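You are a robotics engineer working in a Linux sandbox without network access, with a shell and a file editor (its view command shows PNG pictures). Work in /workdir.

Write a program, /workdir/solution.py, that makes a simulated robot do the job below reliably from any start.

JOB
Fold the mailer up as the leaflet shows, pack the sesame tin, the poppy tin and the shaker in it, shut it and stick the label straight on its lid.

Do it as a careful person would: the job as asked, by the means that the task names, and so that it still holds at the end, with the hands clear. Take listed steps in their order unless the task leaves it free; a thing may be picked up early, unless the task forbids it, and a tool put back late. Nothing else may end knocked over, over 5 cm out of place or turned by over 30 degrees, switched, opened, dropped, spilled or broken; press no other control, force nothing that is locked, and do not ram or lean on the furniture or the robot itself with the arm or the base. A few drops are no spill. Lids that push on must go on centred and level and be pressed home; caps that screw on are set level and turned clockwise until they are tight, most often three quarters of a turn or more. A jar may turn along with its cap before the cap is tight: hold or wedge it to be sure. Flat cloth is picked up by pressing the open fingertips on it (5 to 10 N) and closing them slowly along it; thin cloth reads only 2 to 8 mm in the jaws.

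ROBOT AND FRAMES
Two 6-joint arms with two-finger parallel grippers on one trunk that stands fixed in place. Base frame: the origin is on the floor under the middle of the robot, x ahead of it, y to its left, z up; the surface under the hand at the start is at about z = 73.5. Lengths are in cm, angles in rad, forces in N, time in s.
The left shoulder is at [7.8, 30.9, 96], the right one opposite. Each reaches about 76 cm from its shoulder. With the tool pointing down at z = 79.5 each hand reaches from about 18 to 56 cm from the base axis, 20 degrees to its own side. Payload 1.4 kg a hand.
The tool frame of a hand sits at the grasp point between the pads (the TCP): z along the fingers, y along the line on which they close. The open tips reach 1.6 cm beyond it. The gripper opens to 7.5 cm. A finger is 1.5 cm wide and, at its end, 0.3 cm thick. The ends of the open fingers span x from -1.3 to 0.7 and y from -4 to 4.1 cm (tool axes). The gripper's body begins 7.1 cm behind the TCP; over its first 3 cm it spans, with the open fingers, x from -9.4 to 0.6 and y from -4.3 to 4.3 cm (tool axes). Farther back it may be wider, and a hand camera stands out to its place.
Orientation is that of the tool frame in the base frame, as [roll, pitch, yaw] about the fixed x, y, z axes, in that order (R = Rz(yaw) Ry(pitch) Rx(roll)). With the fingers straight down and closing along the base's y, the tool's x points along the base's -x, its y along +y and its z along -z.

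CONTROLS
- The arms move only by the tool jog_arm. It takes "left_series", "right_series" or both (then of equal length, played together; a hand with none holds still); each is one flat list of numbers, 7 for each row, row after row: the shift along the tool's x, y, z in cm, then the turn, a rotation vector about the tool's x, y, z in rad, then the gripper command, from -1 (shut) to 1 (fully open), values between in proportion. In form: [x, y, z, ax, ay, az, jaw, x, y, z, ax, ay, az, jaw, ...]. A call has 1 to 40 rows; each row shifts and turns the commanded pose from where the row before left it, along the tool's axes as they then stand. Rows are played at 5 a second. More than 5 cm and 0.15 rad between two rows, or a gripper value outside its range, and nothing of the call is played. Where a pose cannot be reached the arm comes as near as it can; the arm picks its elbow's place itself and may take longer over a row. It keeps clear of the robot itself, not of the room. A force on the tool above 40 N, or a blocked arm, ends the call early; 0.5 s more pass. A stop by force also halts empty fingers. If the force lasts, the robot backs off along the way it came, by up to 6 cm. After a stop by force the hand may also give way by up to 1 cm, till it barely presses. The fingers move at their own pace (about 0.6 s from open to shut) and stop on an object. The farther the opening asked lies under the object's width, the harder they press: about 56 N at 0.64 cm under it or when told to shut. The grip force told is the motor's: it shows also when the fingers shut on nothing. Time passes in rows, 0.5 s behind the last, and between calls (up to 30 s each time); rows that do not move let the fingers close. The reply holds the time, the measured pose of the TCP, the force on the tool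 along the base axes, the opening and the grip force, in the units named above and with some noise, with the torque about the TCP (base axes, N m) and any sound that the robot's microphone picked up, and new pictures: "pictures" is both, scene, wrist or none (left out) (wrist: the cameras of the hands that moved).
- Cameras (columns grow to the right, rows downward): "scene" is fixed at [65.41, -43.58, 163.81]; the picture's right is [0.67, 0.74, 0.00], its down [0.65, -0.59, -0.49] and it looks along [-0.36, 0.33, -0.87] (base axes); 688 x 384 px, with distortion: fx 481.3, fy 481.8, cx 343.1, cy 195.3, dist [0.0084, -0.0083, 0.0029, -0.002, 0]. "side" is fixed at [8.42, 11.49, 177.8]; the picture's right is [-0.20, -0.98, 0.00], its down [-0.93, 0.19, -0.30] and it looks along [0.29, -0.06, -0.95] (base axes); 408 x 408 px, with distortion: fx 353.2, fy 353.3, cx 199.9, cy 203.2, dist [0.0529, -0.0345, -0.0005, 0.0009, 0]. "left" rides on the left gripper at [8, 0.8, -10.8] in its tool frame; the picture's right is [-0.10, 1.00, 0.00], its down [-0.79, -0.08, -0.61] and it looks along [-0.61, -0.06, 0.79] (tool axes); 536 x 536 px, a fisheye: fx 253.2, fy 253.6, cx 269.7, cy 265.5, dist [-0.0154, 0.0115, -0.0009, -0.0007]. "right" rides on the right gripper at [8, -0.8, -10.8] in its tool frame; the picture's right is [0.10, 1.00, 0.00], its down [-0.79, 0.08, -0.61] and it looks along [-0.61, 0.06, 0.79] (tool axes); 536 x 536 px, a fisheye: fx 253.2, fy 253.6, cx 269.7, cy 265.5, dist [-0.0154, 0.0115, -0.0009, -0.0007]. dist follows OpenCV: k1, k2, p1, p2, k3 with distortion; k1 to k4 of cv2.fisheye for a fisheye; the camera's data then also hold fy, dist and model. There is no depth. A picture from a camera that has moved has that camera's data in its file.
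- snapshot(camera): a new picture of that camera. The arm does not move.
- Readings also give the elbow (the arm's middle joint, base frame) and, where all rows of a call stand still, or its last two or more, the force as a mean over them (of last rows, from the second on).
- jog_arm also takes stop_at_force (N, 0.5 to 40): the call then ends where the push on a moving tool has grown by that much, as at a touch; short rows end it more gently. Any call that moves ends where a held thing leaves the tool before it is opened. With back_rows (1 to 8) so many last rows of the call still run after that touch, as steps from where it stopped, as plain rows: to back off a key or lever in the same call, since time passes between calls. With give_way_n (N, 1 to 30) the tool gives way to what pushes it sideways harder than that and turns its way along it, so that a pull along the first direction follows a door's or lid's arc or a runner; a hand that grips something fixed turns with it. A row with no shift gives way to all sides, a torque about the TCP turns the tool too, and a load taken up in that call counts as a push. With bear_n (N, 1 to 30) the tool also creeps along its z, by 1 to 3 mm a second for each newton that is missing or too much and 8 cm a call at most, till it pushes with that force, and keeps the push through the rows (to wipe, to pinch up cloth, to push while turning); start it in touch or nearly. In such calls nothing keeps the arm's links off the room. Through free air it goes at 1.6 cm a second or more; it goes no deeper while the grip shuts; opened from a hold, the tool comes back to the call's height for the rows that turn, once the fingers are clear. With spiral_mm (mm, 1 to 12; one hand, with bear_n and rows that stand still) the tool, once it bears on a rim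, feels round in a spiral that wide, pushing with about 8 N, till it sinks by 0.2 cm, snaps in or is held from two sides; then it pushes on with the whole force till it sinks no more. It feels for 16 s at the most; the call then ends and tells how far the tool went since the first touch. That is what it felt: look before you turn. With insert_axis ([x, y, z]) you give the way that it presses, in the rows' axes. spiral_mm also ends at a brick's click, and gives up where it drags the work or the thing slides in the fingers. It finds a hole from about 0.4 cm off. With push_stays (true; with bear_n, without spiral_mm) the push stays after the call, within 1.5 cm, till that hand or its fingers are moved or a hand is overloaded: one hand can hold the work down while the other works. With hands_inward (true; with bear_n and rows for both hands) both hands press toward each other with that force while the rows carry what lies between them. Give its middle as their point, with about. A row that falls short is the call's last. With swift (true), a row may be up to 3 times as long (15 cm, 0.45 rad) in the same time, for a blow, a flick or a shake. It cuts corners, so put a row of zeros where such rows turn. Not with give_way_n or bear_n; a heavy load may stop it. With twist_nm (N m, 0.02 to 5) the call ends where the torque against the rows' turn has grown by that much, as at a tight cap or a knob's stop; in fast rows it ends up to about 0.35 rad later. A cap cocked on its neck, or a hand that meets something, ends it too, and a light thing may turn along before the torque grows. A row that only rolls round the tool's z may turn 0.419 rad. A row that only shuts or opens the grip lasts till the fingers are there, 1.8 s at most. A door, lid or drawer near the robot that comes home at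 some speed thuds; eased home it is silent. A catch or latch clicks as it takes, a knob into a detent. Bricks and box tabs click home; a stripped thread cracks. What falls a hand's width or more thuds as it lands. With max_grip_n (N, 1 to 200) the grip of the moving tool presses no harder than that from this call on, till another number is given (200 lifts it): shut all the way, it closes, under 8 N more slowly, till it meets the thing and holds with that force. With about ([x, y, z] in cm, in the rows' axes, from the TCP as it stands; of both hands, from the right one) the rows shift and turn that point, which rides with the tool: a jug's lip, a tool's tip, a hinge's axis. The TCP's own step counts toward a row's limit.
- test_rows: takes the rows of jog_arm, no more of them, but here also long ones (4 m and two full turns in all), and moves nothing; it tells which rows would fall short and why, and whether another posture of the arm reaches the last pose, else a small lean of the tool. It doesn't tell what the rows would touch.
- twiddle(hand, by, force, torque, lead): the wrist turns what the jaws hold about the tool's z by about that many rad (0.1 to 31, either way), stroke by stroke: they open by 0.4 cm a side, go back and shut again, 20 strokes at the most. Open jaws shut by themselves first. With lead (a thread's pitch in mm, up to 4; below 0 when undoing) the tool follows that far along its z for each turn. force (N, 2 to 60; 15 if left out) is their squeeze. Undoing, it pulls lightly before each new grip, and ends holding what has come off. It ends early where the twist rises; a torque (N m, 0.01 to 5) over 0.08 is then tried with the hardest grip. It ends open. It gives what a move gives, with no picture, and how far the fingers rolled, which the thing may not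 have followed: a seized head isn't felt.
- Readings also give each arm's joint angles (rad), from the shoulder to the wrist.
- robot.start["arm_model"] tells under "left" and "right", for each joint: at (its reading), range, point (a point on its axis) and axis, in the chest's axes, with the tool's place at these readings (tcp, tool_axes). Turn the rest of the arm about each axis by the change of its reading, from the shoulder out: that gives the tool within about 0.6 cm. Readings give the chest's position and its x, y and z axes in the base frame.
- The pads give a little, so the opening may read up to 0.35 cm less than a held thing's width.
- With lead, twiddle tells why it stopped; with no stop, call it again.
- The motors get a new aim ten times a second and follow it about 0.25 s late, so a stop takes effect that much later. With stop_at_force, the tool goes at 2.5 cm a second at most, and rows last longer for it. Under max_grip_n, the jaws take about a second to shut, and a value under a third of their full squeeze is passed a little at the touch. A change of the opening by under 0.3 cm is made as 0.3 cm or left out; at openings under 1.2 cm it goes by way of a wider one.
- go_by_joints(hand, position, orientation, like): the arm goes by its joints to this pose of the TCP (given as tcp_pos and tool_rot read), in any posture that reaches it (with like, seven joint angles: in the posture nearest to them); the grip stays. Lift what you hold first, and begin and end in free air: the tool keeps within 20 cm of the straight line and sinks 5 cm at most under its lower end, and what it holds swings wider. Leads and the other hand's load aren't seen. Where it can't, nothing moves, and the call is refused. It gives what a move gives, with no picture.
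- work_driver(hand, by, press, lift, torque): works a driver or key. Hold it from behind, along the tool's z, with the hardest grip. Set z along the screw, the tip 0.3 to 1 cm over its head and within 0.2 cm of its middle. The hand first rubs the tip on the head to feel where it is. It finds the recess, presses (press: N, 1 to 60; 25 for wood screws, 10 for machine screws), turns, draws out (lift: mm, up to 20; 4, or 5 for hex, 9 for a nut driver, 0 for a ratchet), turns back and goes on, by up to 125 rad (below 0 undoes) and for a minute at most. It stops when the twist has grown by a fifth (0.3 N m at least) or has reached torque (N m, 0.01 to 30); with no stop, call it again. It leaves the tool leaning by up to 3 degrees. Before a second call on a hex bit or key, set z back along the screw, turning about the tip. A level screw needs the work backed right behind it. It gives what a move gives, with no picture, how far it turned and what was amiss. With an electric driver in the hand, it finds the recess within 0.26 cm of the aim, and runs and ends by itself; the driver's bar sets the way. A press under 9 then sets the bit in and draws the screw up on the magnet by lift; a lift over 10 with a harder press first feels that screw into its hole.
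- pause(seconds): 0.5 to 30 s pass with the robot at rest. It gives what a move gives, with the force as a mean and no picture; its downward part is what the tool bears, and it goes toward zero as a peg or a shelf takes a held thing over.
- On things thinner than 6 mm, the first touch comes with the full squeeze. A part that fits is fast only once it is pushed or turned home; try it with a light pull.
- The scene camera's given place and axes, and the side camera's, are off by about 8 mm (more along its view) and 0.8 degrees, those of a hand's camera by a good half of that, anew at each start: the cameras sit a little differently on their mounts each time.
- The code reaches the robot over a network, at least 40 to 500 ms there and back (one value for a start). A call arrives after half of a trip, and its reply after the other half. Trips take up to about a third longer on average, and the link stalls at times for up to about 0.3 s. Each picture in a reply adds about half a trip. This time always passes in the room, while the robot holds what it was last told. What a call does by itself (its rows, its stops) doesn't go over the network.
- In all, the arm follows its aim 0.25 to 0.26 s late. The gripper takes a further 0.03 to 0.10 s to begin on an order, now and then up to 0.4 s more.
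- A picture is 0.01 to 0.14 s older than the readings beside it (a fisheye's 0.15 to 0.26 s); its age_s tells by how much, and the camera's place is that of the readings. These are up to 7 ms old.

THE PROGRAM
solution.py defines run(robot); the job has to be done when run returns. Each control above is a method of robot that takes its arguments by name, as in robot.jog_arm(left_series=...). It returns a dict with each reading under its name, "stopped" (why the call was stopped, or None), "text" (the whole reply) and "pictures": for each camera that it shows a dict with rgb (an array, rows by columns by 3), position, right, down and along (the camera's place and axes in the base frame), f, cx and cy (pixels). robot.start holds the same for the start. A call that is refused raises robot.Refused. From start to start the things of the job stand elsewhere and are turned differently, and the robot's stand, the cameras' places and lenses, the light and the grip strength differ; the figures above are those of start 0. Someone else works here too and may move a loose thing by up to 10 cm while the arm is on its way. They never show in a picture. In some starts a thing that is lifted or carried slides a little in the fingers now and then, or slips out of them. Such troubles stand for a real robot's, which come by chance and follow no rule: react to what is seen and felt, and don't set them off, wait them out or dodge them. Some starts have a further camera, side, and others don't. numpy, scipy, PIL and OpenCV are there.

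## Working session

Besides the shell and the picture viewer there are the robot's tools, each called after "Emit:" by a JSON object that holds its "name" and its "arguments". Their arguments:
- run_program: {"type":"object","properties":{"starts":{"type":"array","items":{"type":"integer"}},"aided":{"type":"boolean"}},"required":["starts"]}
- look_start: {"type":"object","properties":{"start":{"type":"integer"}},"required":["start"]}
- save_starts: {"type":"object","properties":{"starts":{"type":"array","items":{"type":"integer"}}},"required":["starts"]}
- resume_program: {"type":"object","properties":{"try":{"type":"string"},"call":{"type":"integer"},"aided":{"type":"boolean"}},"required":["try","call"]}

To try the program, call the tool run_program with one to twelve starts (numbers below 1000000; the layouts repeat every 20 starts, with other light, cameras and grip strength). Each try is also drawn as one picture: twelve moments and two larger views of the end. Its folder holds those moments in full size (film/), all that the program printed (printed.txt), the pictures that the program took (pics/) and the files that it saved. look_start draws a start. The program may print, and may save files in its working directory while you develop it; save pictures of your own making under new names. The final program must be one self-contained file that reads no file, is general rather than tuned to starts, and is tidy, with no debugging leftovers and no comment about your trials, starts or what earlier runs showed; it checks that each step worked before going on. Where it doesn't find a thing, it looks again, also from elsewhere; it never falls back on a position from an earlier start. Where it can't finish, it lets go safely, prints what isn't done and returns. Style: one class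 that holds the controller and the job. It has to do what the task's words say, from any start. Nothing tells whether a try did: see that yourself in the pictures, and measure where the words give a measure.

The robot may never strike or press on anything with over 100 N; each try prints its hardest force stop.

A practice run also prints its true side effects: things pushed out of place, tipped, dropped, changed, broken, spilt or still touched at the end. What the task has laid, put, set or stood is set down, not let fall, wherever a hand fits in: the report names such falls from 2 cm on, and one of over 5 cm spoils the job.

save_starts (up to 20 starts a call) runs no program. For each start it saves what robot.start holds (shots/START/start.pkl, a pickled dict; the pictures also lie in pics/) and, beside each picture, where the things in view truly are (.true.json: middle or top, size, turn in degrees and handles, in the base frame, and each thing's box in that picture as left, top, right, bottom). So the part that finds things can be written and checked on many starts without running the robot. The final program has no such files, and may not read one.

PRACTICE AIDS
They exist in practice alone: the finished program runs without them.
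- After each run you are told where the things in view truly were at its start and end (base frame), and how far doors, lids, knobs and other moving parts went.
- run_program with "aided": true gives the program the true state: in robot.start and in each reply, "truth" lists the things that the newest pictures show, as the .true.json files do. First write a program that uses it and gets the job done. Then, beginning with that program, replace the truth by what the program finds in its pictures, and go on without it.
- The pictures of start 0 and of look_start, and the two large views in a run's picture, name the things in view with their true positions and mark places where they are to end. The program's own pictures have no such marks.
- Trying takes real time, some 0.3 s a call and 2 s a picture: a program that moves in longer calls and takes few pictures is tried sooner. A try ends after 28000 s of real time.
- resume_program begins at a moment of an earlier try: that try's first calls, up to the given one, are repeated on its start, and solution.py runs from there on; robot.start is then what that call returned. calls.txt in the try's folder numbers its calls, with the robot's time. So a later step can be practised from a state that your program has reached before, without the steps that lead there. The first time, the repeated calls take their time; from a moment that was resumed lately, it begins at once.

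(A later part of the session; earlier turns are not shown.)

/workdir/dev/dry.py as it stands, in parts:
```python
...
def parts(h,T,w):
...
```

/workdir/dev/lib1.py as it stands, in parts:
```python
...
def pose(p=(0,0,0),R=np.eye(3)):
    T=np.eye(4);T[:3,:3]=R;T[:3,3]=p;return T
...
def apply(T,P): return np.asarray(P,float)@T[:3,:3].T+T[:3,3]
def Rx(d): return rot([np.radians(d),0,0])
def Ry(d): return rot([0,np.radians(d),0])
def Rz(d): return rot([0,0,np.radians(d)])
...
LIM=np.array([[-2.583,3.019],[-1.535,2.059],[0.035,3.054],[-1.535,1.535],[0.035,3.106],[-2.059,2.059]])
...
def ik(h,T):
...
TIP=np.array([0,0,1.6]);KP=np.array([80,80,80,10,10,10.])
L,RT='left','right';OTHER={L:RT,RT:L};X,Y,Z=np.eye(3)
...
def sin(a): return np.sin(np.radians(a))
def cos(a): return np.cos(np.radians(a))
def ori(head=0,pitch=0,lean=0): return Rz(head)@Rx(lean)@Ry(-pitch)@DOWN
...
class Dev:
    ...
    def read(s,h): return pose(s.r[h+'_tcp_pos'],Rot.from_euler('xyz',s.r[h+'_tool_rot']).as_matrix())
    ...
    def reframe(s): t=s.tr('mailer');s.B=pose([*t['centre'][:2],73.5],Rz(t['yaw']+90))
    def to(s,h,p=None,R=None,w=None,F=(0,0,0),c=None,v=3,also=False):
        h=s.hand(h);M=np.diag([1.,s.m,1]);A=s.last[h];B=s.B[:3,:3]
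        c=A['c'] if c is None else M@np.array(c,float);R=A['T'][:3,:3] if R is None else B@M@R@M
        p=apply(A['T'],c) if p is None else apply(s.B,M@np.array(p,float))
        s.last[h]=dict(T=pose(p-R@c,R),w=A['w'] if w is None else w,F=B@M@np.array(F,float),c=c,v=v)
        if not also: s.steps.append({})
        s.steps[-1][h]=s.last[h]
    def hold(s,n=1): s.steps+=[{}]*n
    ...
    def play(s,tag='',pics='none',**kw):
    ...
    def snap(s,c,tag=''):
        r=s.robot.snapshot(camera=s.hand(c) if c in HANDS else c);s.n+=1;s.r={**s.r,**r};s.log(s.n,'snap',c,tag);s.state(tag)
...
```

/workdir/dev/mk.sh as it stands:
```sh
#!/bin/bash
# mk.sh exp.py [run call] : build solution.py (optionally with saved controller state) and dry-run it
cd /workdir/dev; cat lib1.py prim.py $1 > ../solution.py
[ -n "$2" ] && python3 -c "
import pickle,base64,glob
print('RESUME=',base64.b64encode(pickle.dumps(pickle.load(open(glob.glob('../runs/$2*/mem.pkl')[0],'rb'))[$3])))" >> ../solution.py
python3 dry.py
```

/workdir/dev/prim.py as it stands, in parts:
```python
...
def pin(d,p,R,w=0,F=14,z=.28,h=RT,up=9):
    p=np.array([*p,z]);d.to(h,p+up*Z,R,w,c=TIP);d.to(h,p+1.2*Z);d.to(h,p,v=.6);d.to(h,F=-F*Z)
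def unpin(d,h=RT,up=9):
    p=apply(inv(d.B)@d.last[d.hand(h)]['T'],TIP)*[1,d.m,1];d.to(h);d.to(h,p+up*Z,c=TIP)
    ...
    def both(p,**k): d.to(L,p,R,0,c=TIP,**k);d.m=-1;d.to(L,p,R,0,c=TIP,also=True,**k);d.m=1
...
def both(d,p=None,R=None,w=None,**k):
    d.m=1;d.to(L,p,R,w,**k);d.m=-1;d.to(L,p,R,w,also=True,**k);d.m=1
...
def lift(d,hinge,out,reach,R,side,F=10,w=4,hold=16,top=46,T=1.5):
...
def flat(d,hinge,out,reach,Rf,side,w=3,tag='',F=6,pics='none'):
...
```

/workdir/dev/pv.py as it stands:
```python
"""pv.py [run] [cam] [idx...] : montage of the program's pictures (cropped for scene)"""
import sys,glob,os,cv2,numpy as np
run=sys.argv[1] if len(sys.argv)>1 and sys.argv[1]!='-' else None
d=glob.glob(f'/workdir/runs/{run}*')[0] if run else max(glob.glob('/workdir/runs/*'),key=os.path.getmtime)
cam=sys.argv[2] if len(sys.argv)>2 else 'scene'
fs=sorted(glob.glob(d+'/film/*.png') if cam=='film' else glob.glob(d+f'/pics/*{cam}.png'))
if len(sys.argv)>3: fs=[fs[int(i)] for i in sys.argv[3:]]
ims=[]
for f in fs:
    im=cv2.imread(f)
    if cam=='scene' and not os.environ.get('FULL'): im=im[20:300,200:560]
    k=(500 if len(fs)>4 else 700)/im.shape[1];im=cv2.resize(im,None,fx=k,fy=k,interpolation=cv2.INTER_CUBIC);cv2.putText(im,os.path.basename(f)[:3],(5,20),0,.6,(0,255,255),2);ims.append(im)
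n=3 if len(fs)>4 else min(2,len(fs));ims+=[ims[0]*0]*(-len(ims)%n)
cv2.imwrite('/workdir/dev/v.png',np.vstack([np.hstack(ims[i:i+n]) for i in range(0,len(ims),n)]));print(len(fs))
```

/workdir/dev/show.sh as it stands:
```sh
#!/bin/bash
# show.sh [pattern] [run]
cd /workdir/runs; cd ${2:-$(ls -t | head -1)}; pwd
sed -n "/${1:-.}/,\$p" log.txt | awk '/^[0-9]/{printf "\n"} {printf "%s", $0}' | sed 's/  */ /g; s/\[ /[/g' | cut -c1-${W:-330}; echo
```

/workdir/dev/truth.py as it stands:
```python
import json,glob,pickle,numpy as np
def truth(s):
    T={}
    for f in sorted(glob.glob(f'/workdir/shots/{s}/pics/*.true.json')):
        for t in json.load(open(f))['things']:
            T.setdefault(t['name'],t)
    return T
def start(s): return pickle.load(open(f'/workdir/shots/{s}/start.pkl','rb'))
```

View /workdir/dev/v.png

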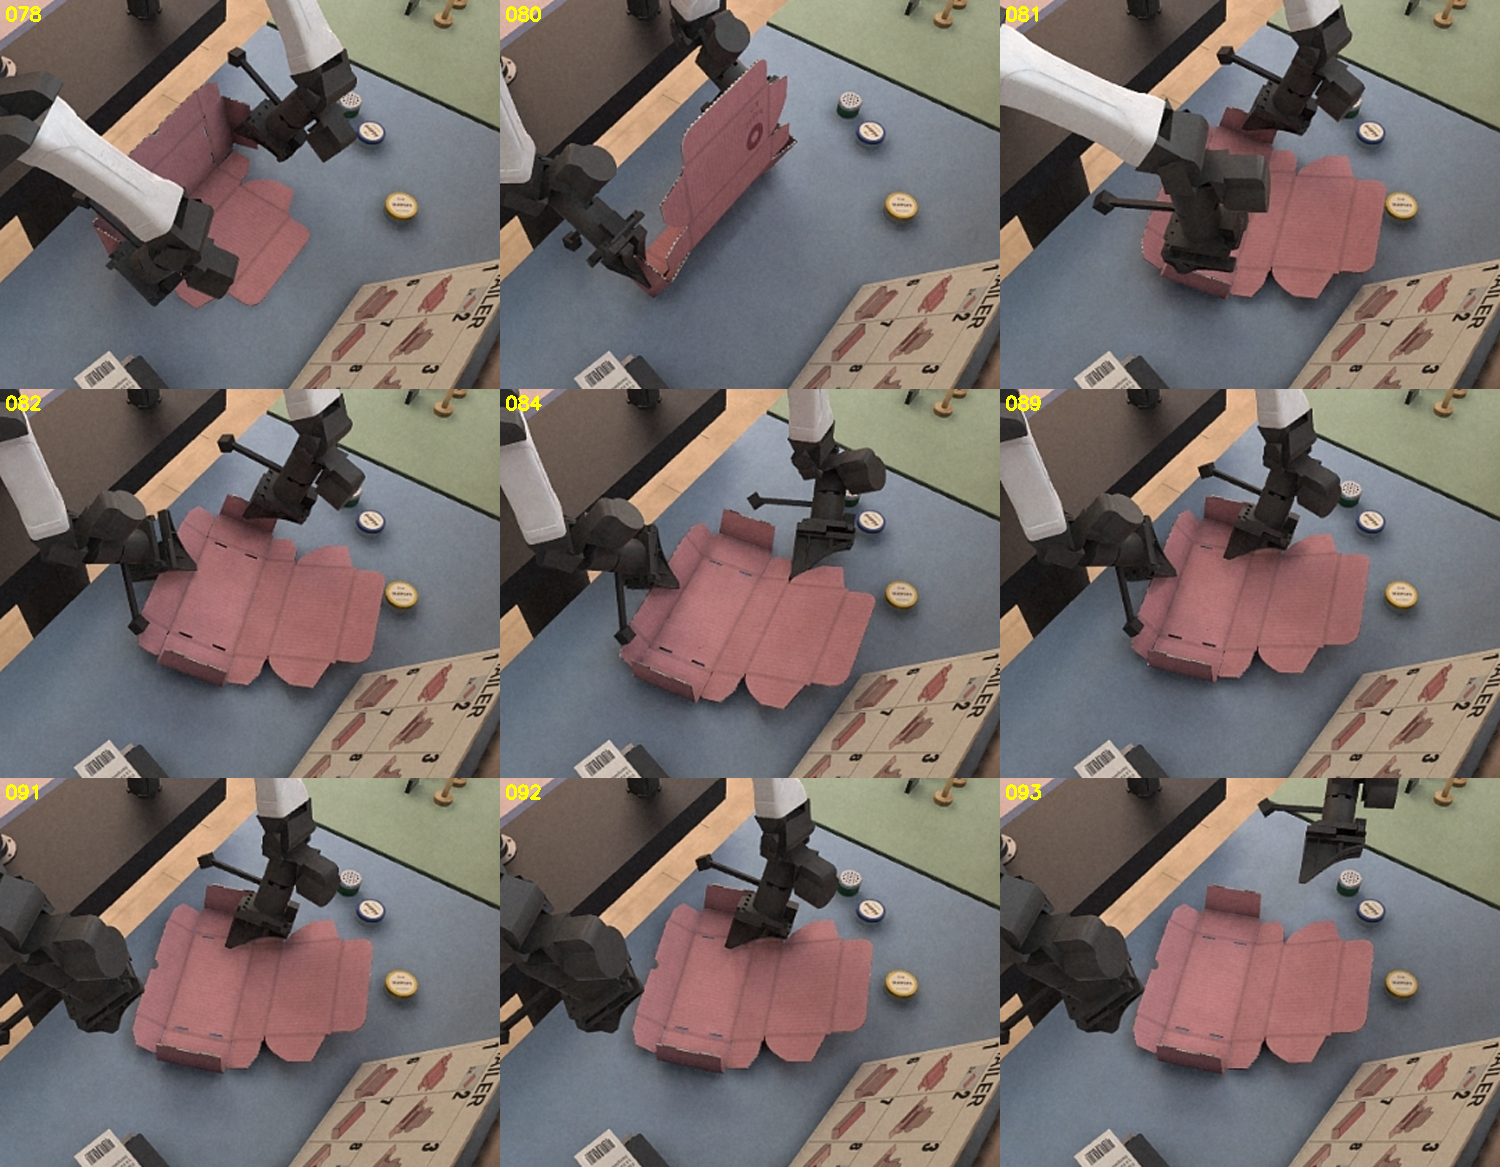

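```bash
cd /workdir/dev; cat > f1.py <<'E'
from dry import *
def earT(a,e,s=1):
    # frame: x = wall up (h), y = ear outward (l), z = inner normal ; s=+1 back, -1 front
    T=pose([5.65,0,.14],Ry(-a))@pose([0,10.48,0],Rx(e))
    return T if s>0 else np.diag([-1.,1,1,1])@T
def handT(a,e,g,s=1,h=2.4,l=2.4):
    E=earT(a,e,s);z=-E[:3,:3]@[sin(g),cos(g),0];x=E[:3,:3]@[-cos(g),sin(g),0];R=np.c_[x,np.cross(z,x),z]
    return pose(apply(E,[h,l,0])-1.6*z,R)
def score(B,Ts,hand=L):
    m=9;why=''
    for k,T in Ts:
        T=B@T;q,mm=ik(hand,T);mm=min(mm,2.75-q[2])
        if mm<m:m,why=mm,f'{k}j{np.argmin(np.minimum(q-LIM[:,0],LIM[:,1]-q))+1}'
        G=parts(hand,T,0)
        for n,p in G.items():
            c=np.linalg.norm(np.maximum(0,np.c_[p[:,0]-16.2,p[:,2]-86.5,79-p[:,2]]),axis=1).min()/10-.05
            if c<m:m,why=c,f'{k}P{n[0]}'
            if n=='wrist':
                c=(p[:,2].min()-73.5)/10
                if c<m:m,why=c,f'{k}T{n[0]}'
    return m,why
if __name__=='__main__':
  path=[(0,55),(30,45),(60,25),(90,0),(115,-8),(140,-15)]
  for s in(1,-1):
    Ts=[(a,handT(a,e,38,s)) for a,e in path]
    print([ (a,{n:round(p[:,2].min(),1) for n,p in parts(L,pose([35,0,0])@T,0).items() if n!='wrist'}) for a,T in Ts])
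    for cx,cy in((30,0),(30,8),(35,0),(35,8),(42,0),(42,8),(42,16)):
        print(s,cx,cy,*['%d:%.2f%s'%(y,*score(pose([cx,cy,73.5],Rz(y)),Ts)) for y in(0,10,20,30,40,50,60)])
E
python3 f1.py; cat lay.py | head -40
```

```text
[(0, {'finger': np.float64(0.2), 'body': np.float64(0.3), 'cam': np.float64(11.8)}), (30, {'finger': np.float64(2.7), 'body': np.float64(6.8), 'cam': np.float64(10.7)}), (60, {'finger': np.float64(2.3), 'body': np.float64(6.3), 'cam': np.float64(4.5)}), (90, {'finger': np.float64(2.1), 'body': np.float64(7.2), 'cam': np.float64(2.1)}), (115, {'finger': np.float64(2.0), 'body': np.float64(5.3), 'cam': np.float64(2.6)}), (140, {'finger': np.float64(1.8), 'body': np.float64(3.4), 'cam': np.float64(4.3)})]
1 30 0 0:-0.170j4 10:-0.26140j4 20:-0.34140j4 30:-0.36115j3 40:-0.39115j3 50:-0.4290j3 60:-0.3960j3
1 30 8 0:-0.170j4 10:-0.30140j3 20:-0.53140j4 30:-1.38140j4 40:-1.31140j4 50:-1.76115j4 60:-1.0590j2
1 35 0 0:-0.410j4 10:-0.150j4 20:-0.20140j4 30:-0.24140j4 40:-0.25115j3 50:-0.2890j3 60:-0.2990j3
1 35 8 0:-0.430j4 10:-0.240j4 20:-0.27140j3 30:-0.42140j4 40:-0.66140j4 50:-0.46115j4 60:-0.4990j3
1 42 0 0:-1.110j4 10:-0.650j4 20:-0.220j4 30:-0.03140j4 40:-0.05140j4 50:-0.06115j3 60:-0.0990j3
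1 42 8 0:-1.040j4 10:-0.650j4 20:-0.330j4 30:-0.14140j3 40:-0.21140j4 50:-0.22140j4 60:-0.24115j3
1 42 16 0:-1.080j4 10:-0.750j4 20:-0.410j4 30:-0.190j4 40:-0.26140j4 50:-0.33140j4 60:-0.35115j3
[(0, {'finger': np.float64(0.2), 'body': np.float64(0.3), 'cam': np.float64(12.7)}), (30, {'finger': np.float64(2.7), 'body': np.float64(6.8), 'cam': np.float64(11.7)}), (60, {'finger': np.float64(2.3), 'body': np.float64(6.3), 'cam': np.float64(5.2)}), (90, {'finger': np.float64(2.1), 'body': np.float64(7.2), 'cam': np.float64(2.1)}), (115, {'finger': np.float64(2.0), 'body': np.float64(5.3), 'cam': np.float64(1.9)}), (140, {'finger': np.float64(1.8), 'body': np.float64(3.4), 'cam': np.float64(3.1)})]
-1 30 0 0:-0.3930j3 10:-0.3630j3 20:-0.4090j3 30:-0.4290j3 40:-0.39115j3 50:-0.36140j4 60:-0.33140j4
-1 30 8 0:-2.310j2 10:-0.6330j3 20:-0.5560j3 30:-1.8190j4 40:-2.6390j4 50:-1.74115j4 60:-2.79140j2
-1 35 0 0:-0.320j4 10:-0.2630j3 20:-0.2560j3 30:-0.2990j3 40:-0.2690j3 50:-0.25115j3 60:-0.24140j4
-1 35 8 0:-2.790j2 10:-0.860j4 20:-0.4630j3 30:-0.4660j3 40:-0.5090j3 50:-0.46115j3 60:-0.52140j4
-1 42 0 0:-0.180j6 10:-0.130j6 20:-0.050Pb 30:-0.0690j3 40:-0.0990j3 50:-0.06115j3 60:-0.050Pb
-1 42 8 0:-0.480j6 10:-0.410j4 20:-0.260j4 30:-0.2130j3 40:-0.2590j3 50:-0.2790j3 60:-0.24115j3
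-1 42 16 0:-0.980j6 10:-0.650j4 20:-0.920j4 30:-0.3830j3 40:-0.3530j3 50:-0.3990j3 60:-0.4190j3
from truth import *
from lib0 import *
for s in range(20):
    T=truth(s);T={t['name']:t for t in (T.values() if isinstance(T,dict) else T)}
    m=T['mailer'];B=pose([*m['centre'][:2],73.5],Rz(m['yaw']+90))
    print(s,m['centre'][:2],round(m['yaw']+90),*[f"{n[:7]}:{apply(inv(B),T[n]['centre'])[:2].round().astype(int)}" for n in('sesame tin','poppy tin','shaker','label feeder') if n in T],round(T['label']['yaw']-m['yaw']))
```

```bash
cd /workdir/dev; cat > lay2.py <<'E'
from truth import *
from lib1 import *
for s in range(20):
    T=truth(s);m=T['mailer'];f=T.get('label feeder');l=T['label']
    c=np.array(f['centre'][:2]);P=c+np.array([[a*6,b*6] for a in(1,-1) for b in(1,-1)])@Rz(l['yaw'])[:2,:2].T;k=np.argmax(P[:,1])
    print(s,np.round(m['centre'][:2]).astype(int),round(m['yaw']+90),*[f"{n[:2]}{np.round(T[n]['centre'][:2]).astype(int)}" for n in('sesame tin','poppy tin','shaker') if n in T],'lab',np.round(l['centre'][:2]).astype(int),round(l['yaw']),'corner',P[k].round().astype(int))
E
python3 lay2.py; cat top.py; cat cam.py; cat truth.py
```

```text
0 [ 28 -11] -12 se[55  8] po[48 32] sh[46  5] lab [ 36 -40] -63 corner [ 42 -31]
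from truth import *
from cam import *
import cv2
ims=[]
for s in range(20):
    p=start(s)['pictures']['side'];c=Cam(p);k=3
    yy,xx=np.meshgrid(np.arange(55,-55,-1/k),np.arange(80,8,-1/k))
    uv=c.proj(np.c_[xx.ravel(),yy.ravel(),np.full(xx.size,73.5)]).reshape(*xx.shape,2).astype(np.float32)
    im=cv2.remap(np.asarray(p['rgb'])[...,::-1].copy(),uv,None,cv2.INTER_LINEAR)
    P=lambda x,y:(int((55-y)*k),int((80-x)*k))
    cv2.drawMarker(im,P(38,0),(0,255,0),0,9);l=truth(s)['label'];a=np.radians(l['yaw']);f=np.array([-np.sin(a),np.cos(a)]);n=np.array([f[1],-f[0]])
    cv2.polylines(im,[np.array([P(*(np.array(l['centre'][:2])+f*(3.8+5.9*i)+n*6*j)) for i,j in((1,1),(1,-1),(-1,-1),(-1,1))])],True,(0,255,255))
    cv2.putText(im,str(s),(3,15),0,.5,(0,255,255),2);ims.append(im)
cv2.imwrite('v.png',np.vstack([np.hstack(ims[i:i+5]) for i in range(0,20,5)]))
import numpy as np, json, cv2
from PIL import Image
from scipy.spatial.transform import Rotation as Rot
def loadpic(f):
    d=json.load(open(f.replace('.png','.json')))
    d={k:(np.array(v) if isinstance(v,list) else v) for k,v in d.items()}
    d['rgb']=np.array(Image.open(f).convert('RGB')); return d
class Cam:
    def __init__(s,d):
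        s.d=d; s.p=np.array(d['position'],float); s.R=Rot.from_matrix(np.c_[d['right'],d['down'],d['along']]).as_matrix(); s.rgb=d['rgb']
        s.f=np.array([d['f'],d.get('fy',d['f'])]); s.c=np.array([d['cx'],d['cy']]); s.k=np.array(d['dist']); s.fish=d['model']=='fisheye'
    def proj(s,P,p=None,R=None):
        q=(np.asarray(P,float)-(s.p if p is None else p))@(s.R if R is None else R)
        k=s.k
        if s.fish:
            r=np.hypot(q[...,0],q[...,1])+1e-12; t=np.arctan2(r,q[...,2]); t2=t*t
            g=t*(1+t2*(k[0]+t2*(k[1]+t2*(k[2]+t2*k[3]))))/r
            return q[...,:2]*g[...,None]*s.f+s.c
        x=q[...,0]/q[...,2];y=q[...,1]/q[...,2];r2=x*x+y*y;g=1+r2*(k[0]+r2*(k[1]+r2*k[4]))
        return np.stack([x*g+2*k[2]*x*y+k[3]*(r2+2*x*x),y*g+k[2]*(r2+2*y*y)+2*k[3]*x*y],-1)*s.f+s.c
    def ray(s,px):
        m=(np.asarray(px,float)-s.c)/s.f;k=s.k
        if s.fish:
            r=np.hypot(m[...,0],m[...,1])+1e-12;t=r.copy()
            for _ in range(8):
                t2=t*t;t=r/(1+t2*(k[0]+t2*(k[1]+t2*(k[2]+t2*k[3]))))
            q=np.concatenate([m*(np.sin(t)/r)[...,None],np.cos(t)[...,None]],-1)
        else:
            u=cv2.undistortPoints(m.reshape(-1,1,2),np.eye(3),k).reshape(m.shape);q=np.concatenate([u,np.ones(u.shape[:-1]+(1,))],-1)
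        return q@s.R.T
    def hit(s,px,z):
        d=s.ray(px); return s.p+d*((z-s.p[2])/d[...,2])[...,None]
import json,glob,pickle,numpy as np
def truth(s):
    T={}
    for f in sorted(glob.glob(f'/workdir/shots/{s}/pics/*.true.json')):
        for t in json.load(open(f))['things']:
            T.setdefault(t['name'],t)
    return T
def start(s): return pickle.load(open(f'/workdir/shots/{s}/start.pkl','rb'))Traceback (most recent call last):
  File "/workdir/dev/lay2.py", line 5, in <module>
    c=np.array(f['centre'][:2]);P=c+np.array([[a*6,b*6] for a in(1,-1) for b in(1,-1)])@Rz(l['yaw'])[:2,:2].T;k=np.argmax(P[:,1])
               ~^^^^^^^^^^
TypeError: 'NoneType' object is not subscriptable
```

```bash
cd /workdir/dev; sed -i "s/c=np.array(f\['centre'\]\[:2\]);/c=np.array(l['centre'][:2])+3.8*Rz(l['yaw'])[:2,1];/" lay2.py; python3 lay2.py; python3 top.py
```

```text
0 [ 28 -11] -12 se[55  8] po[48 32] sh[46  5] lab [ 36 -40] -63 corner [ 42 -31]
1 [26 11] 0 se[57 25] po[54 40] sh[36 34] lab [ 41 -25] -64 corner [ 47 -16]
2 [ 41 -12] 29 se[65 16] po[50 25] sh[60 32] lab [ 40 -41] -62 corner [ 46 -31]
3 [29 -7] 1 se[53 18] po[35 29] sh[47 31] lab [ 49 -39] -71 corner [ 57 -30]
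4 [27  7] 0 se[36 43] po[33 35] sh[46 35] lab [ 35 -32] -63 corner [ 41 -22]
5 [32 -2] 13 se[45 27] po[64 28] sh[34 28] lab [ 45 -32] -105 corner [ 45 -26]
6 [22  0] 3 se[51 25] po[40 24] sh[36 39] lab [ 32 -35] -61 corner [ 38 -25]
7 [28 -4] -24 se[64 11] po[34 29] sh[50 25] lab [ 48 -37] -83 corner [ 56 -30]
8 [32  2] -20 se[35 33] po[53 24] sh[46 34] lab [ 43 -35] -120 corner [ 44 -29]
9 [29 -2] -37 se[37 39] po[52  8] sh[46 31] lab [ 34 -40] -91 corner [ 32 -33]
10 [ 35 -11] 14 se[51 29] po[57 16] sh[40 22] lab [ 35 -41] -105 corner [ 35 -34]
11 [24  4] 10 se[57 20] po[44 29] sh[30 40] lab [ 38 -21] -128 corner [ 40 -15]
12 [33 -6] -34 se[39 32] po[52 33] sh[50 16] lab [ 51 -33] -121 corner [ 52 -27]
13 [30  0] -22 se[34 28] po[48 28] sh[49 39] lab [ 31 -31] -106 corner [ 31 -25]
14 [24  1] -12 se[40 25] po[43 35] sh[55 33] lab [ 37 -29] -123 corner [ 38 -22]
15 [35  6] -12 se[49 31] po[61 31] sh[66 39] lab [ 59 -26] -83 corner [ 68 -19]
16 [28 -2] 1 se[66 25] po[55 18] sh[46 28] lab [ 48 -30] -102 corner [ 47 -24]
17 [35 13] 11 se[67 27] po[70 38] sh[47 47] lab [ 56 -16] -64 corner [62 -6]
18 [ 31 -11] 5 se[53 14] po[29 17] sh[43 27] lab [ 41 -34] -127 corner [ 43 -27]
19 [38  9] 14 se[49 44] po[45 33] sh[64 33] lab [ 52 -18] -80 corner [ 61 -10]
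```

View /workdir/dev/v.png

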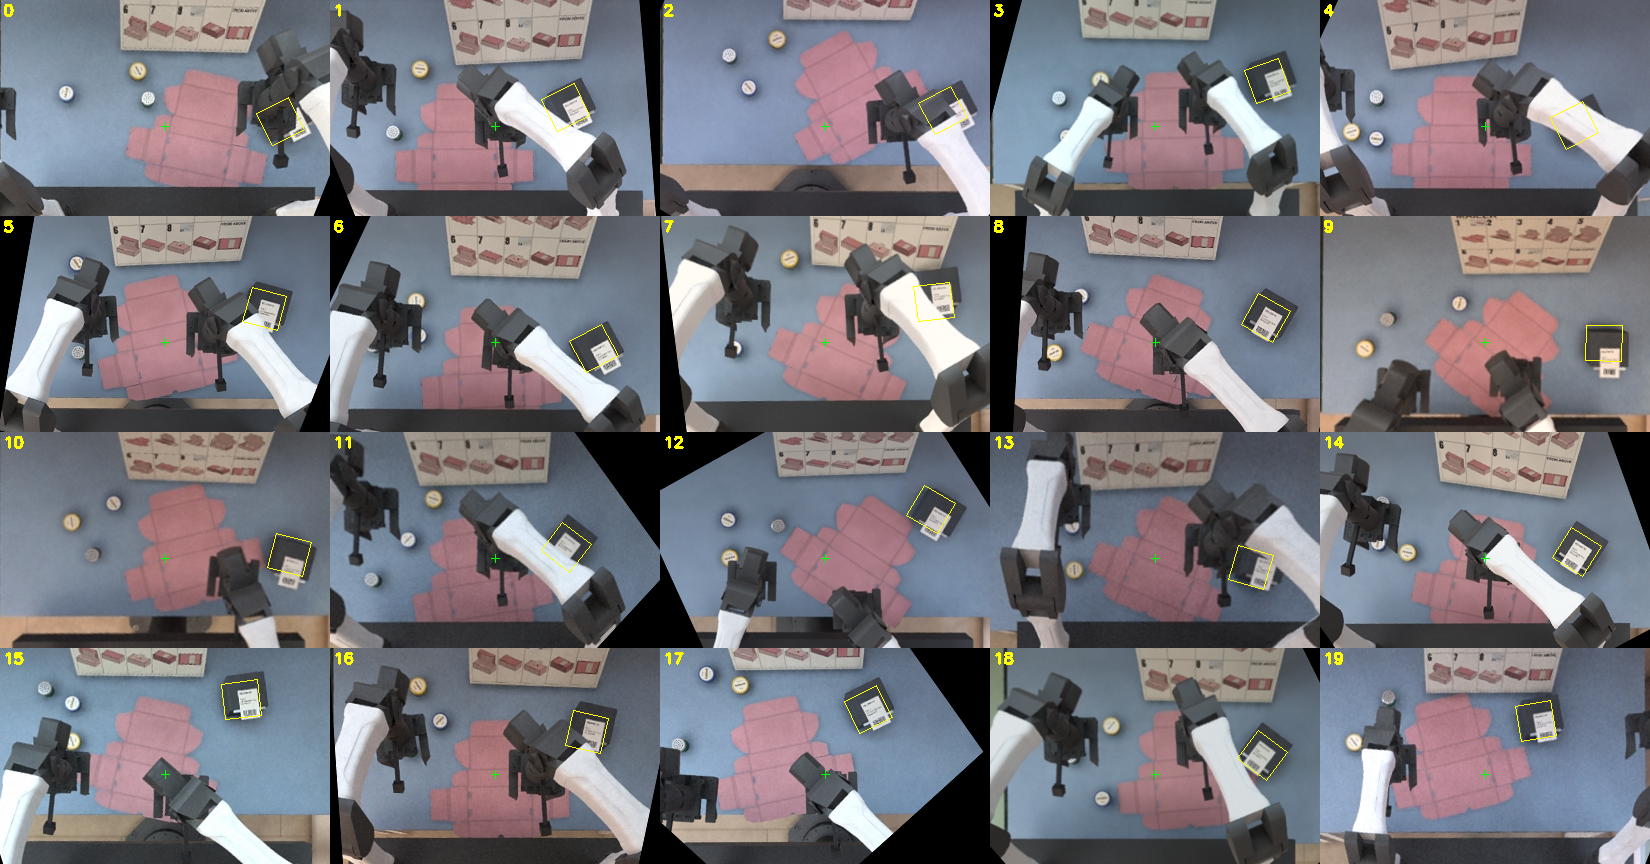

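```bash
cd /workdir/dev
cat > e8.py <<'E'
def need(d,name,lo,cam='scene'):
    if not any(t['name']=='mailer '+name for t in d.r['truth']): d.snap(cam)
    t=[t for t in d.r['truth'] if t['name']=='mailer '+name]
    if t and t[0]['now']<lo and hasattr(d.robot,'test_rows'): d.snap('scene');raise Stop
def backears(d):
    for d.m in(1,-1):
        pin(d,(8,-5),ori(0,10,15),F=16);d.play('pin');d.reframe()
        lift(d,(8,10.48),(0,1),5.32,ori(0,0,-8),1,F=8,T=.8)
        flat(d,(8,10.48),(0,1),5.32,lambda b:ori(0,3,-b),1,tag='ear')
        unpin(d);d.to(RT,[8,-12,10])
    d.m=1
def backT(a): return pose([5.65,0,.14],Ry(-a))
def earbeta(d,to=(39.5,4,0)):
    R=ori(0,-12);p=np.array([2,10.48,2.3]);at=lambda a,**k:both(d,apply(backT(a),p),Ry(-a)@R,c=TIP,**k)
    both(d,apply(backT(0),p+7*Z),R,4,c=TIP);at(0);d.hold();both(d,w=0);d.hold(2);d.play('pinch','scene')
    for a in(15,30,45): at(a,F=-a/20*Z)
    d.B=pose([to[0],to[1],73.5],Rz(to[2]))
    at(67,F=-4*Z);d.play('earbeta','scene')
    for a in(45,30): at(a)
    both(d,w=3);both(d,apply(backT(30),p)+[-2,0,8]);d.play('free','scene');d.reframe()
def front(d):
    d.to(L,[-8,12,12],ori(-90,12,8));pin(d,(2,-3),ori(0,10,38),F=20);d.play('pin');d.reframe()
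    lift(d,(-5.65,3),(-1,0),5.75,ori(-90,12,8),-1,F=12,hold=20,T=3.5,top=42);d.play('flicked','scene');need(d,'front wall',6);d.reframe()
    out=-X;o=np.array([-5.65,3,0]);r=4.4;w=3;c=[0,-w/2,1.6];O=lambda b:ori(-90,22,b)
    at=lambda a,z=.28:o+(r*cos(a)+.3*sin(a))*out+(z+r*sin(a)-.3*cos(a))*Z
    d.to(L,o+6.5*out+.3*Z,O(28),w,c=c);d.to(L,o+5.1*out+.5*Z,v=1)
    for A in((20,40,60,80),(100,120,140),(160,178)):
        for a in A:
            T=np.interp(a,[15,45,175],[0,5,17]);F=T*(cos(a)*Z-sin(a)*out);d.to(L,at(a),O(np.interp(a,[20,100,150],[28,8,0])),F=F,v=1);d.to(RT,F=-20*Z-.4*F*X,also=True)
        d.play('fold')
    d.to(L,F=-22*Z);d.play('press','scene')
    for a in(150,130,110,90,70): d.to(L,at(a,.4),F=max(0,a-100)/6*(cos(a)*Z-sin(a)*out))
    d.to(L,o+out+9*Z);unpin(d);d.to(L,[-6,16,11],ori(0,20),0,c=TIP);d.play('free','scene');d.reframe();need(d,'front wall',70)
def holdwall(d,v=-5):
    p=np.array([-5.65,v,3]);R=ori(90,25);d.to(RT,p-6*R[:,2],R,4,c=TIP);d.to(RT,p);d.hold();d.to(RT,w=0);d.hold(2);d.to(RT,F=-5*Z)
def letwall(d):
    d.to(RT);d.to(RT,w=3);d.to(RT,[-5.65,-8,9]);d.to(RT,[-6,-16,11],ori(0,20),0)
def frontears(d):
    for d.m in(1,-1):
        holdwall(d);d.play('hold');d.reframe()
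        n=lambda e:np.array([cos(e),-sin(e),0]);at=lambda e:np.array([-5.65+3.5*sin(e),10.48+3.5*cos(e),3.2])-1.3*n(e)
        d.to(L,at(-25)+6*Z,ori(0,20),0,c=TIP);d.to(L,at(-25))
        for e in range(0,176,25): d.to(L,at(e),F=(1+e/40)*n(e),v=1.2)
        d.play('sweep','scene')
        for e in(140,110,80): d.to(L,at(e)+(175-e)/50*Z)
        d.to(L,at(80)+7*Z);letwall(d);d.play('free');d.reframe()
    d.m=1
def ridge(a,r=5.79): return np.array([0,10.83+r*cos(a),.14+r*sin(a)])
def raiseside(d):
    R=ori(0,30);p=np.array([-.5,17.1,2.6]);d.to(L,p-7*R[:,2],R,4,c=TIP);d.to(L,p);d.hold();d.to(L,w=0);d.hold(2)
    for a in(15,30,45,60,75,90): d.to(L,ridge(a)+[-.5,.5*cos(a),2.5+.3*sin(a)],F=-a/18*Y,v=1.2)
    d.play('raise','both')
    for a in(70,50): d.to(L,ridge(a)+[-.5,.5*cos(a),2.5+.3*sin(a)])
    d.to(L,ridge(45)+[-.5,-2,4],w=7.5);d.to(L,[-3,13,11]);d.play('free','scene')
def holdback(d,a0=29,a1=87):
    R=ori(0,-37);p=np.array([2.2,-10.48,2.4]);at=lambda a,**k:d.to(RT,apply(backT(a),p),Ry(-a)@R,c=TIP,**k)
    d.to(RT,apply(backT(a0),p)+6*Z-X,Ry(-a0)@R,4,c=TIP);at(a0);d.hold();d.to(RT,w=0);d.hold(2);d.play('earpinch')
    for a in np.linspace(a0,a1,5)[1:]: at(a,F=-(a-a0)/6*Z)
    d.play('holdback','both')
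def roll(d,u=-.5,P=30):
    def at(v,z,w,lean,**k): d.to(L,[u,v,z],ori(0,P,-lean),w,c=[0,w/2,1.6],**k)
    at(18,8,7.5,42);at(16,2,7.5,42);at(14.2,2.7,7.5,42,v=1);at(13,3.2,7.5,42,F=-2*Y);at(11.9,3.2,7.5,42,F=-4*Y);at(11,3.2,7.5,42,F=-5*Y);d.play('upright','both')
    at(11,3.2,5.5,35,F=-4*Y);at(11,2.8,4.3,24,F=-3*Y-Z);at(11,2.6,3.4,13,F=-3*Y-2*Z);d.play('half','both')
    at(11,2.4,2,4,F=-3*Y-2*Z);d.play('more');at(11,2.4,1,0,F=-3*Y-2*Z);d.to(L,w=0,F=-3*Y-2*Z);d.hold(2);d.play('squeeze','both')
    d.to(L,F=-2*Y-12*Z);d.play('press');d.to(L);d.to(L,w=3);d.play('open','both')
def job(d):
    unpin(d);d.to(RT,[0,-14,10]);d.play()
    backears(d);earbeta(d);front(d);frontears(d)
    pin(d,(0,-1),ori(0,20,12),F=16);d.play('pin');d.reframe();raiseside(d);unpin(d);d.play();d.reframe()
    holdback(d);d.reframe();roll(d)
E
./mk.sh e8.py 025 19
```

```text
47 sweep rcam-plate:1.2Traceback (most recent call last):
  File "/workdir/dev/dry.py", line 61, in <module>
    f=Fake(int(sys.argv[1]) if len(sys.argv)>1 else 16);m.run(f);print('calls',f.n,'time',round(f.r['time']));os.system('grep LIMIT log.txt')
                                                        ~~~~~^^^
  File "/workdir/solution.py", line 122, in run
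    try: job(d)
         ~~~^^^
  File "/workdir/solution.py", line 245, in job
    holdback(d);d.reframe();roll(d)
                            ~~~~^^^
  File "/workdir/solution.py", line 237, in roll
    at(18,8,7.5,42);at(16,2,7.5,42);at(14.2,2.7,7.5,42,v=1);at(13,3.2,7.5,42,F=-2*Y);at(11.9,3.2,7.5,42,F=-4*Y);at(11,3.2,7.5,42,F=-5*Y);d.play('upright','both')
                                    ~~^^^^^^^^^^^^^^^^^^^^^
TypeError: roll.<locals>.at() got multiple values for argument 'v'
```

```bash
cd /workdir/dev; sed -i 's/def at(v,z,w,lean,\*\*k): d.to(L,\[u,v,z\]/def at(y,z,w,lean,**k): d.to(L,[u,y,z]/' e8.py; ./mk.sh e8.py 025 19
```

```text
31 pinch t 44  LIMIT right [0.5 1.4 0.2 1.7 1.5 0.5]
53 earpinch t 127  LIMIT right [0.5 1.3 0.2 1.7 1.5 0.5]
47 sweep rcam-plate:1.2
calls 41 time 141
```

```bash
cd /workdir/dev; python3 - <<'E'
s=open('e8.py').read()
s=s.replace("to=(39.5,4,0)","to=(38,4,0)").replace("+6*Z-X,Ry(-a0)@R,4","+6*Z-X,Ry(-a0-8)@R,4").replace("R=ori(0,-37)","R=ori(0,-34)")
s=s.replace("    backears(d);","    both(d,[0,17.2,9],ori(0,10),5,c=TIP);both(d,[0,17.2,3]);d.hold();both(d,w=0);d.hold(2);both(d,[-5,17.2,3.2]);both(d,w=4);both(d,[-5,17.2,9]);d.play('carry');d.B=pose([32.7,4,73.5]);d.reframe()\n    backears(d);")
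open('e8.py','w').write(s)
E
./mk.sh e8.py 025 19
```

```text
39 fold lbody-plate:0.2
45 sweep lcam-plate:0.2
48 sweep rcam-plate:0.0
calls 42 time 144
```

Emit:
{"name": "resume_program", "arguments": {"try": "025_start16", "call": 19, "aided": true}}

```text
start 16: the program ran to its end; ended at 157 s after 24 calls; force stops 0; side effects: gift box is still touched; gift box right back ear is still touched; picture: runs/028_start16/film.png
truly, at the start (base frame, cm): mailer middle [28.3, -1.7, 73.6], turned -89.0 degrees; sesame tin middle [66.3, 25.2, 74.7], turned -146.0 degrees; mailer inside top [28.7, -1.7, 73.8], turned -89.0 degrees; poppy tin middle [54.9, 18.0, 74.7], turned -46.0 degrees; shaker middle [45.6, 27.9, 75.2], turned 151.0 degrees; label middle [48.3, -29.9, 81.0], turned -102.0 degrees; mailer left inner wall middle [27.8, 18.5, 73.6], turned to 0.0 degrees (shut 90.0, open 0.0); mailer left wall top middle [27.9, 15.3, 73.6], turned to 0.0 degrees (shut 90.0, open 0.0); mailer left back ear middle [36.4, 11.5, 73.6], turned to 0.0 degrees (shut 90.0, open 0.0); mailer left outer wall middle [28.0, 12.1, 73.6], turned to 0.0 degrees (shut 90.0, open 0.0); mailer left lid wing middle [45.0, 10.5, 73.6], turned to 0.0 degrees (shut 90.0, open 0.0); mailer right outer wall middle [28.6, -15.4, 73.6], turned to 0.0 degrees (shut 90.0, open 0.0); mailer right front ear middle [20.2, -14.9, 73.6], turned to -0.0 degrees (shut 90.0, open 0.0); mailer front wall middle [19.8, -1.9, 73.6], turned to -0.0 degrees (shut 90.0, open 0.0); mailer right wall top middle [28.7, -18.7, 73.6], turned to 0.0 degrees (shut 90.0, open 0.0); mailer left front ear middle [19.6, 11.1, 73.6], turned to -0.0 degrees (shut 90.0, open 0.0)
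truly, at the end (base frame, cm): mailer middle [43.4, 3.7, 73.9], turned -111.0 degrees; sesame tin middle [66.3, 25.2, 74.7], turned -146.0 degrees; mailer inside top [43.8, 3.6, 74.0], turned -111.0 degrees; poppy tin middle [54.1, 37.3, 74.7], turned -22.0 degrees; shaker middle [47.3, 41.2, 75.2], turned 170.0 degrees; label middle [48.3, -29.9, 81.0], turned -102.0 degrees; mailer right outer wall middle [38.4, -9.1, 73.9], turned to 0.7 degrees (shut 90.0, open 0.0); mailer front wall middle [35.5, 6.8, 74.3], turned to 1.0 degrees (shut 90.0, open 0.0); mailer right back ear middle [46.7, -8.4, 76.9], turned to 100.2 degrees (shut 90.0, open 0.0); mailer back wall middle [51.2, 0.7, 74.6], turned to 21.3 degrees (shut 90.0, open 0.0); mailer right front ear middle [30.8, -5.3, 74.3], turned to 0.3 degrees (shut 90.0, open 0.0); mailer right wall top middle [37.3, -11.8, 74.3], turned to 75.9 degrees (shut 90.0, open 0.0); mailer right inner wall middle [37.4, -12.1, 77.5], turned to 11.2 degrees (shut 90.0, open 0.0); mailer left back ear middle [54.2, 10.8, 76.9], turned to 88.8 degrees (shut 90.0, open 0.0); mailer lid middle [58.6, -2.2, 77.3], turned to -0.7 degrees (shut 90.0, open 0.0); mailer left front ear middle [40.3, 18.9, 74.3], turned to 0.0 degrees (shut 90.0, open 0.0)
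truly, parts that move: mailer left inner wall turns from 90 (shut) to 0 (open) degrees: 0 at the start, 0 to 79.6 on the way, 78.9 at the end; mailer left wall top turns from 90 (shut) to 0 (open) degrees: 0 at the start, 0 to 9.4 on the way, 8.3 at the end; mailer left back ear turns from 90 (shut) to 0 (open) degrees: 0 at the start, 0 to 172 on the way, 88.8 at the end; mailer left outer wall turns from 90 (shut) to 0 (open) degrees: 0 at the start, 0 to 1 on the way, 0.6 at the end; mailer left lid wing turns from 90 (shut) to 0 (open) degrees: 0 at the start, 0 to 0.1 on the way, 0.1 at the end; mailer right outer wall turns from 90 (shut) to 0 (open) degrees: 0 at the start, 0 to 0.7 on the way, 0.7 at the end; mailer right front ear turns from 90 (shut) to 0 (open) degrees: -0 at the start, -0 to 0.3 on the way, 0.3 at the end; mailer front wall turns from 90 (shut) to 0 (open) degrees: -0 at the start, -0 to 1.1 on the way, 1 at the end
```

```bash
cd /workdir/dev; ./show.sh; python3 pv.py - scene
```

```text
/workdir/runs/028_start16

20 t 73 r [-0.2 -14.2 9.8] e [-0.2 -0.2 -0.2] F [1 2 2] w 0.0 
21 carry t 78 l [-5.2 16.9 8.9] e [-0.2 -0.3 -0.1] F [0 0 -4] w 4.0 r [-5.5 -17.2 9. ] e [-0.5 0. -0. ] F [1 -1 -4] w 4.0 LIW=79 LOW=0 LWT=8 M=[33.1,3.5,73.7]-1/0 RWT=76
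22 pin t 81 r [7.7 -5.2 0.3] e [-0.3 -0.2 0. ] F [3 1 20] w 0.0 
23 push t 84 l [7.7 15.9 -0.1] e [-0.3 0.1 -0.1] F [-2 10 7] w 4.1 r [7.5 -5. 0.3] e [-0.5 0. 0. ] F [-3 -3 18] w 0.0 
24 up t 89 l [8.1 11.6 3.8] e [0.1 -2.6 -0. ] F [1 0 0] w 4.0 LBE=10ang 76 -1.3
25 push t 92 l [7.7 15.8 -0.1] e [-0.3 -0. -0.1] F [-6 9 7] w 4.0 r [7.5 -5. 0.3] e [-0.5 0. 0.1] F [0 -3 18] w 0.0 LBE=9
26 up t 96 l [7.8 12. 3.5] e [-0.2 -2.2 -0.4] F [-2 2 0] w 4.0 LBE=72ang 66 -1.4
27 push t 99 l [7.5 15.3 -0.1] e [-0.5 -0.5 -0.1] F [-5 10 2] w 4.1 r [7.6 -5. 0.3] e [-0.4 -0. 0.1] F [-2 -3 18] w 0.0 LBE=20
28 up t 104 l [7.9 11.5 3.3] e [-0.1 -2.7 -0.5] F [-1 0 -3] w 4.0 LBE=76ang 65 -1.6
29 flat ear t 108 l [7.8 6.5 0.7] e [-0.2 0. 0.1] F [2 0 7] w 3.0 r [7.6 -5. 0.3] e [-0.4 0. 0. ] F [-1 -1 18] w 0.0 LBE=172
30 free t 110 l [7.9 13.3 9. ] e [-0.1 -0.2 -0. ] F [-2 0 -3] w 3.0 LBE=89
31 pin t 114 l [7.4 5. 0.1] e [-0.6 -0. -0.2] F [5 -3 15] w 0.0 r [7.7 -12.3 9.8] e [-0.3 -0.3 -0.2] F [2 1 0] w 0.0 
32 push t 118 l [7.4 4.8 0.1] e [-0.6 -0.2 -0.2] F [0 2 17] w 0.0 r [7.7 -15.4 0.1] e [-0.3 0.4 0.1] F [4 -5 5] w 4.0 
33 up t 122 r [7.7 -14.1 3.6] e [-0.3 0.1 -0.2] F [-8 -8 0] w 4.0 RBE=43ang 42 0.0
34 flat ear t 126 l [7.4 4.9 0.1] e [-0.6 -0.1 -0.2] F [2 0 17] w 0.0 r [7.8 -6.5 0.8] e [-0.2 -0.1 0.3] F [-4 -2 8] w 3.0 RBE=172
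35 free t 128 r [7.7 -13.5 9.1] e [-0.3 -0. 0.1] F [2 2 -3] w 3.0 RBE=89
36 pinch t 133 l [7.1 10.4 2.1] e [-0.6 -0.1 -0.4] F [0 1 0] w 0.2 r [7.3 -10.6 2.2] e [-0.4 -0.1 -0.2] F [-4 -2 0] w 0.2 LBE=90 M=[33.2,3.2,73.7]-1/0 RBE=90
37 earbeta t 136 l [3.5 10.1 2.5] e [-0.8 -0.4 -0.3] F [-1 0 7] w 0.2 r [3.5 -10.5 2.4] e [-0.8 -0.1 -0.5] F [0 0 7] w 0.2 LBE=88 M=[36.9,3.6,73.6]0/0 RBE=89
38 free t 140 l [4.2 10.5 11.1] e [-0.1 0. 0. ] F [6 -3 -1] w 3.0 r [4.1 -10.5 11.1] e [-0.2 -0. -0. ] F [4 2 -1] w 3.0 LBE=89 M=[38.5,3.8,76.2]-1/26
39 pin t 146 l [-8.4 12.2 11.9] e [-0.4 0.2 -0.1] F [2 -1 -1] w 3.0 r [1.9 -3.4 0.2] e [-0.1 -0.4 -0.1] F [0 1 22] w 0.0 BW=16 FW=1 M=[38.0,3.9,73.6]-1/0 RBE=82 ROW=1
40 push t 150 stopped in row 15 (right hand): the arm was blocked; the commanded pose is now the measure l [-10.4 3.5 0.3] e [1. 0.5 0.3] F [0 -2 1] w 4.0 r [4. -2.3 1.5] e [1.5 0.8 1.2] F [1 0 0] w 0.0 BW=17 LOW=1 M=[39.2,4.2,73.9]-7/2 RBE=89 ROW=0
41 up t 155 l [-3.5 1.5 6. ] e [6.4 -1.5 2.2] F [-3 4 0] w 4.0 BW=21 L=-1 M=[43.4,3.7,73.7]-21/0 RBE=102 ROW=1ang 96 -0.1
42 flicked t 157 stopped in row 4 (right hand): the arm was blocked; the commanded pose is now the measured l [-12.6 3.2 2.7] e [0.3 0.2 -0.3] F [0 0 -1] w 4.0 r [4.1 -2.3 1.6] e [0.5 0.5 0.6] F [0 0 -1] w 0.0 M=[43.4,3.7,73.8]-21/1 RBE=101
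43 snap scene M=[43.4,3.7,73.8]-21/2

5
```

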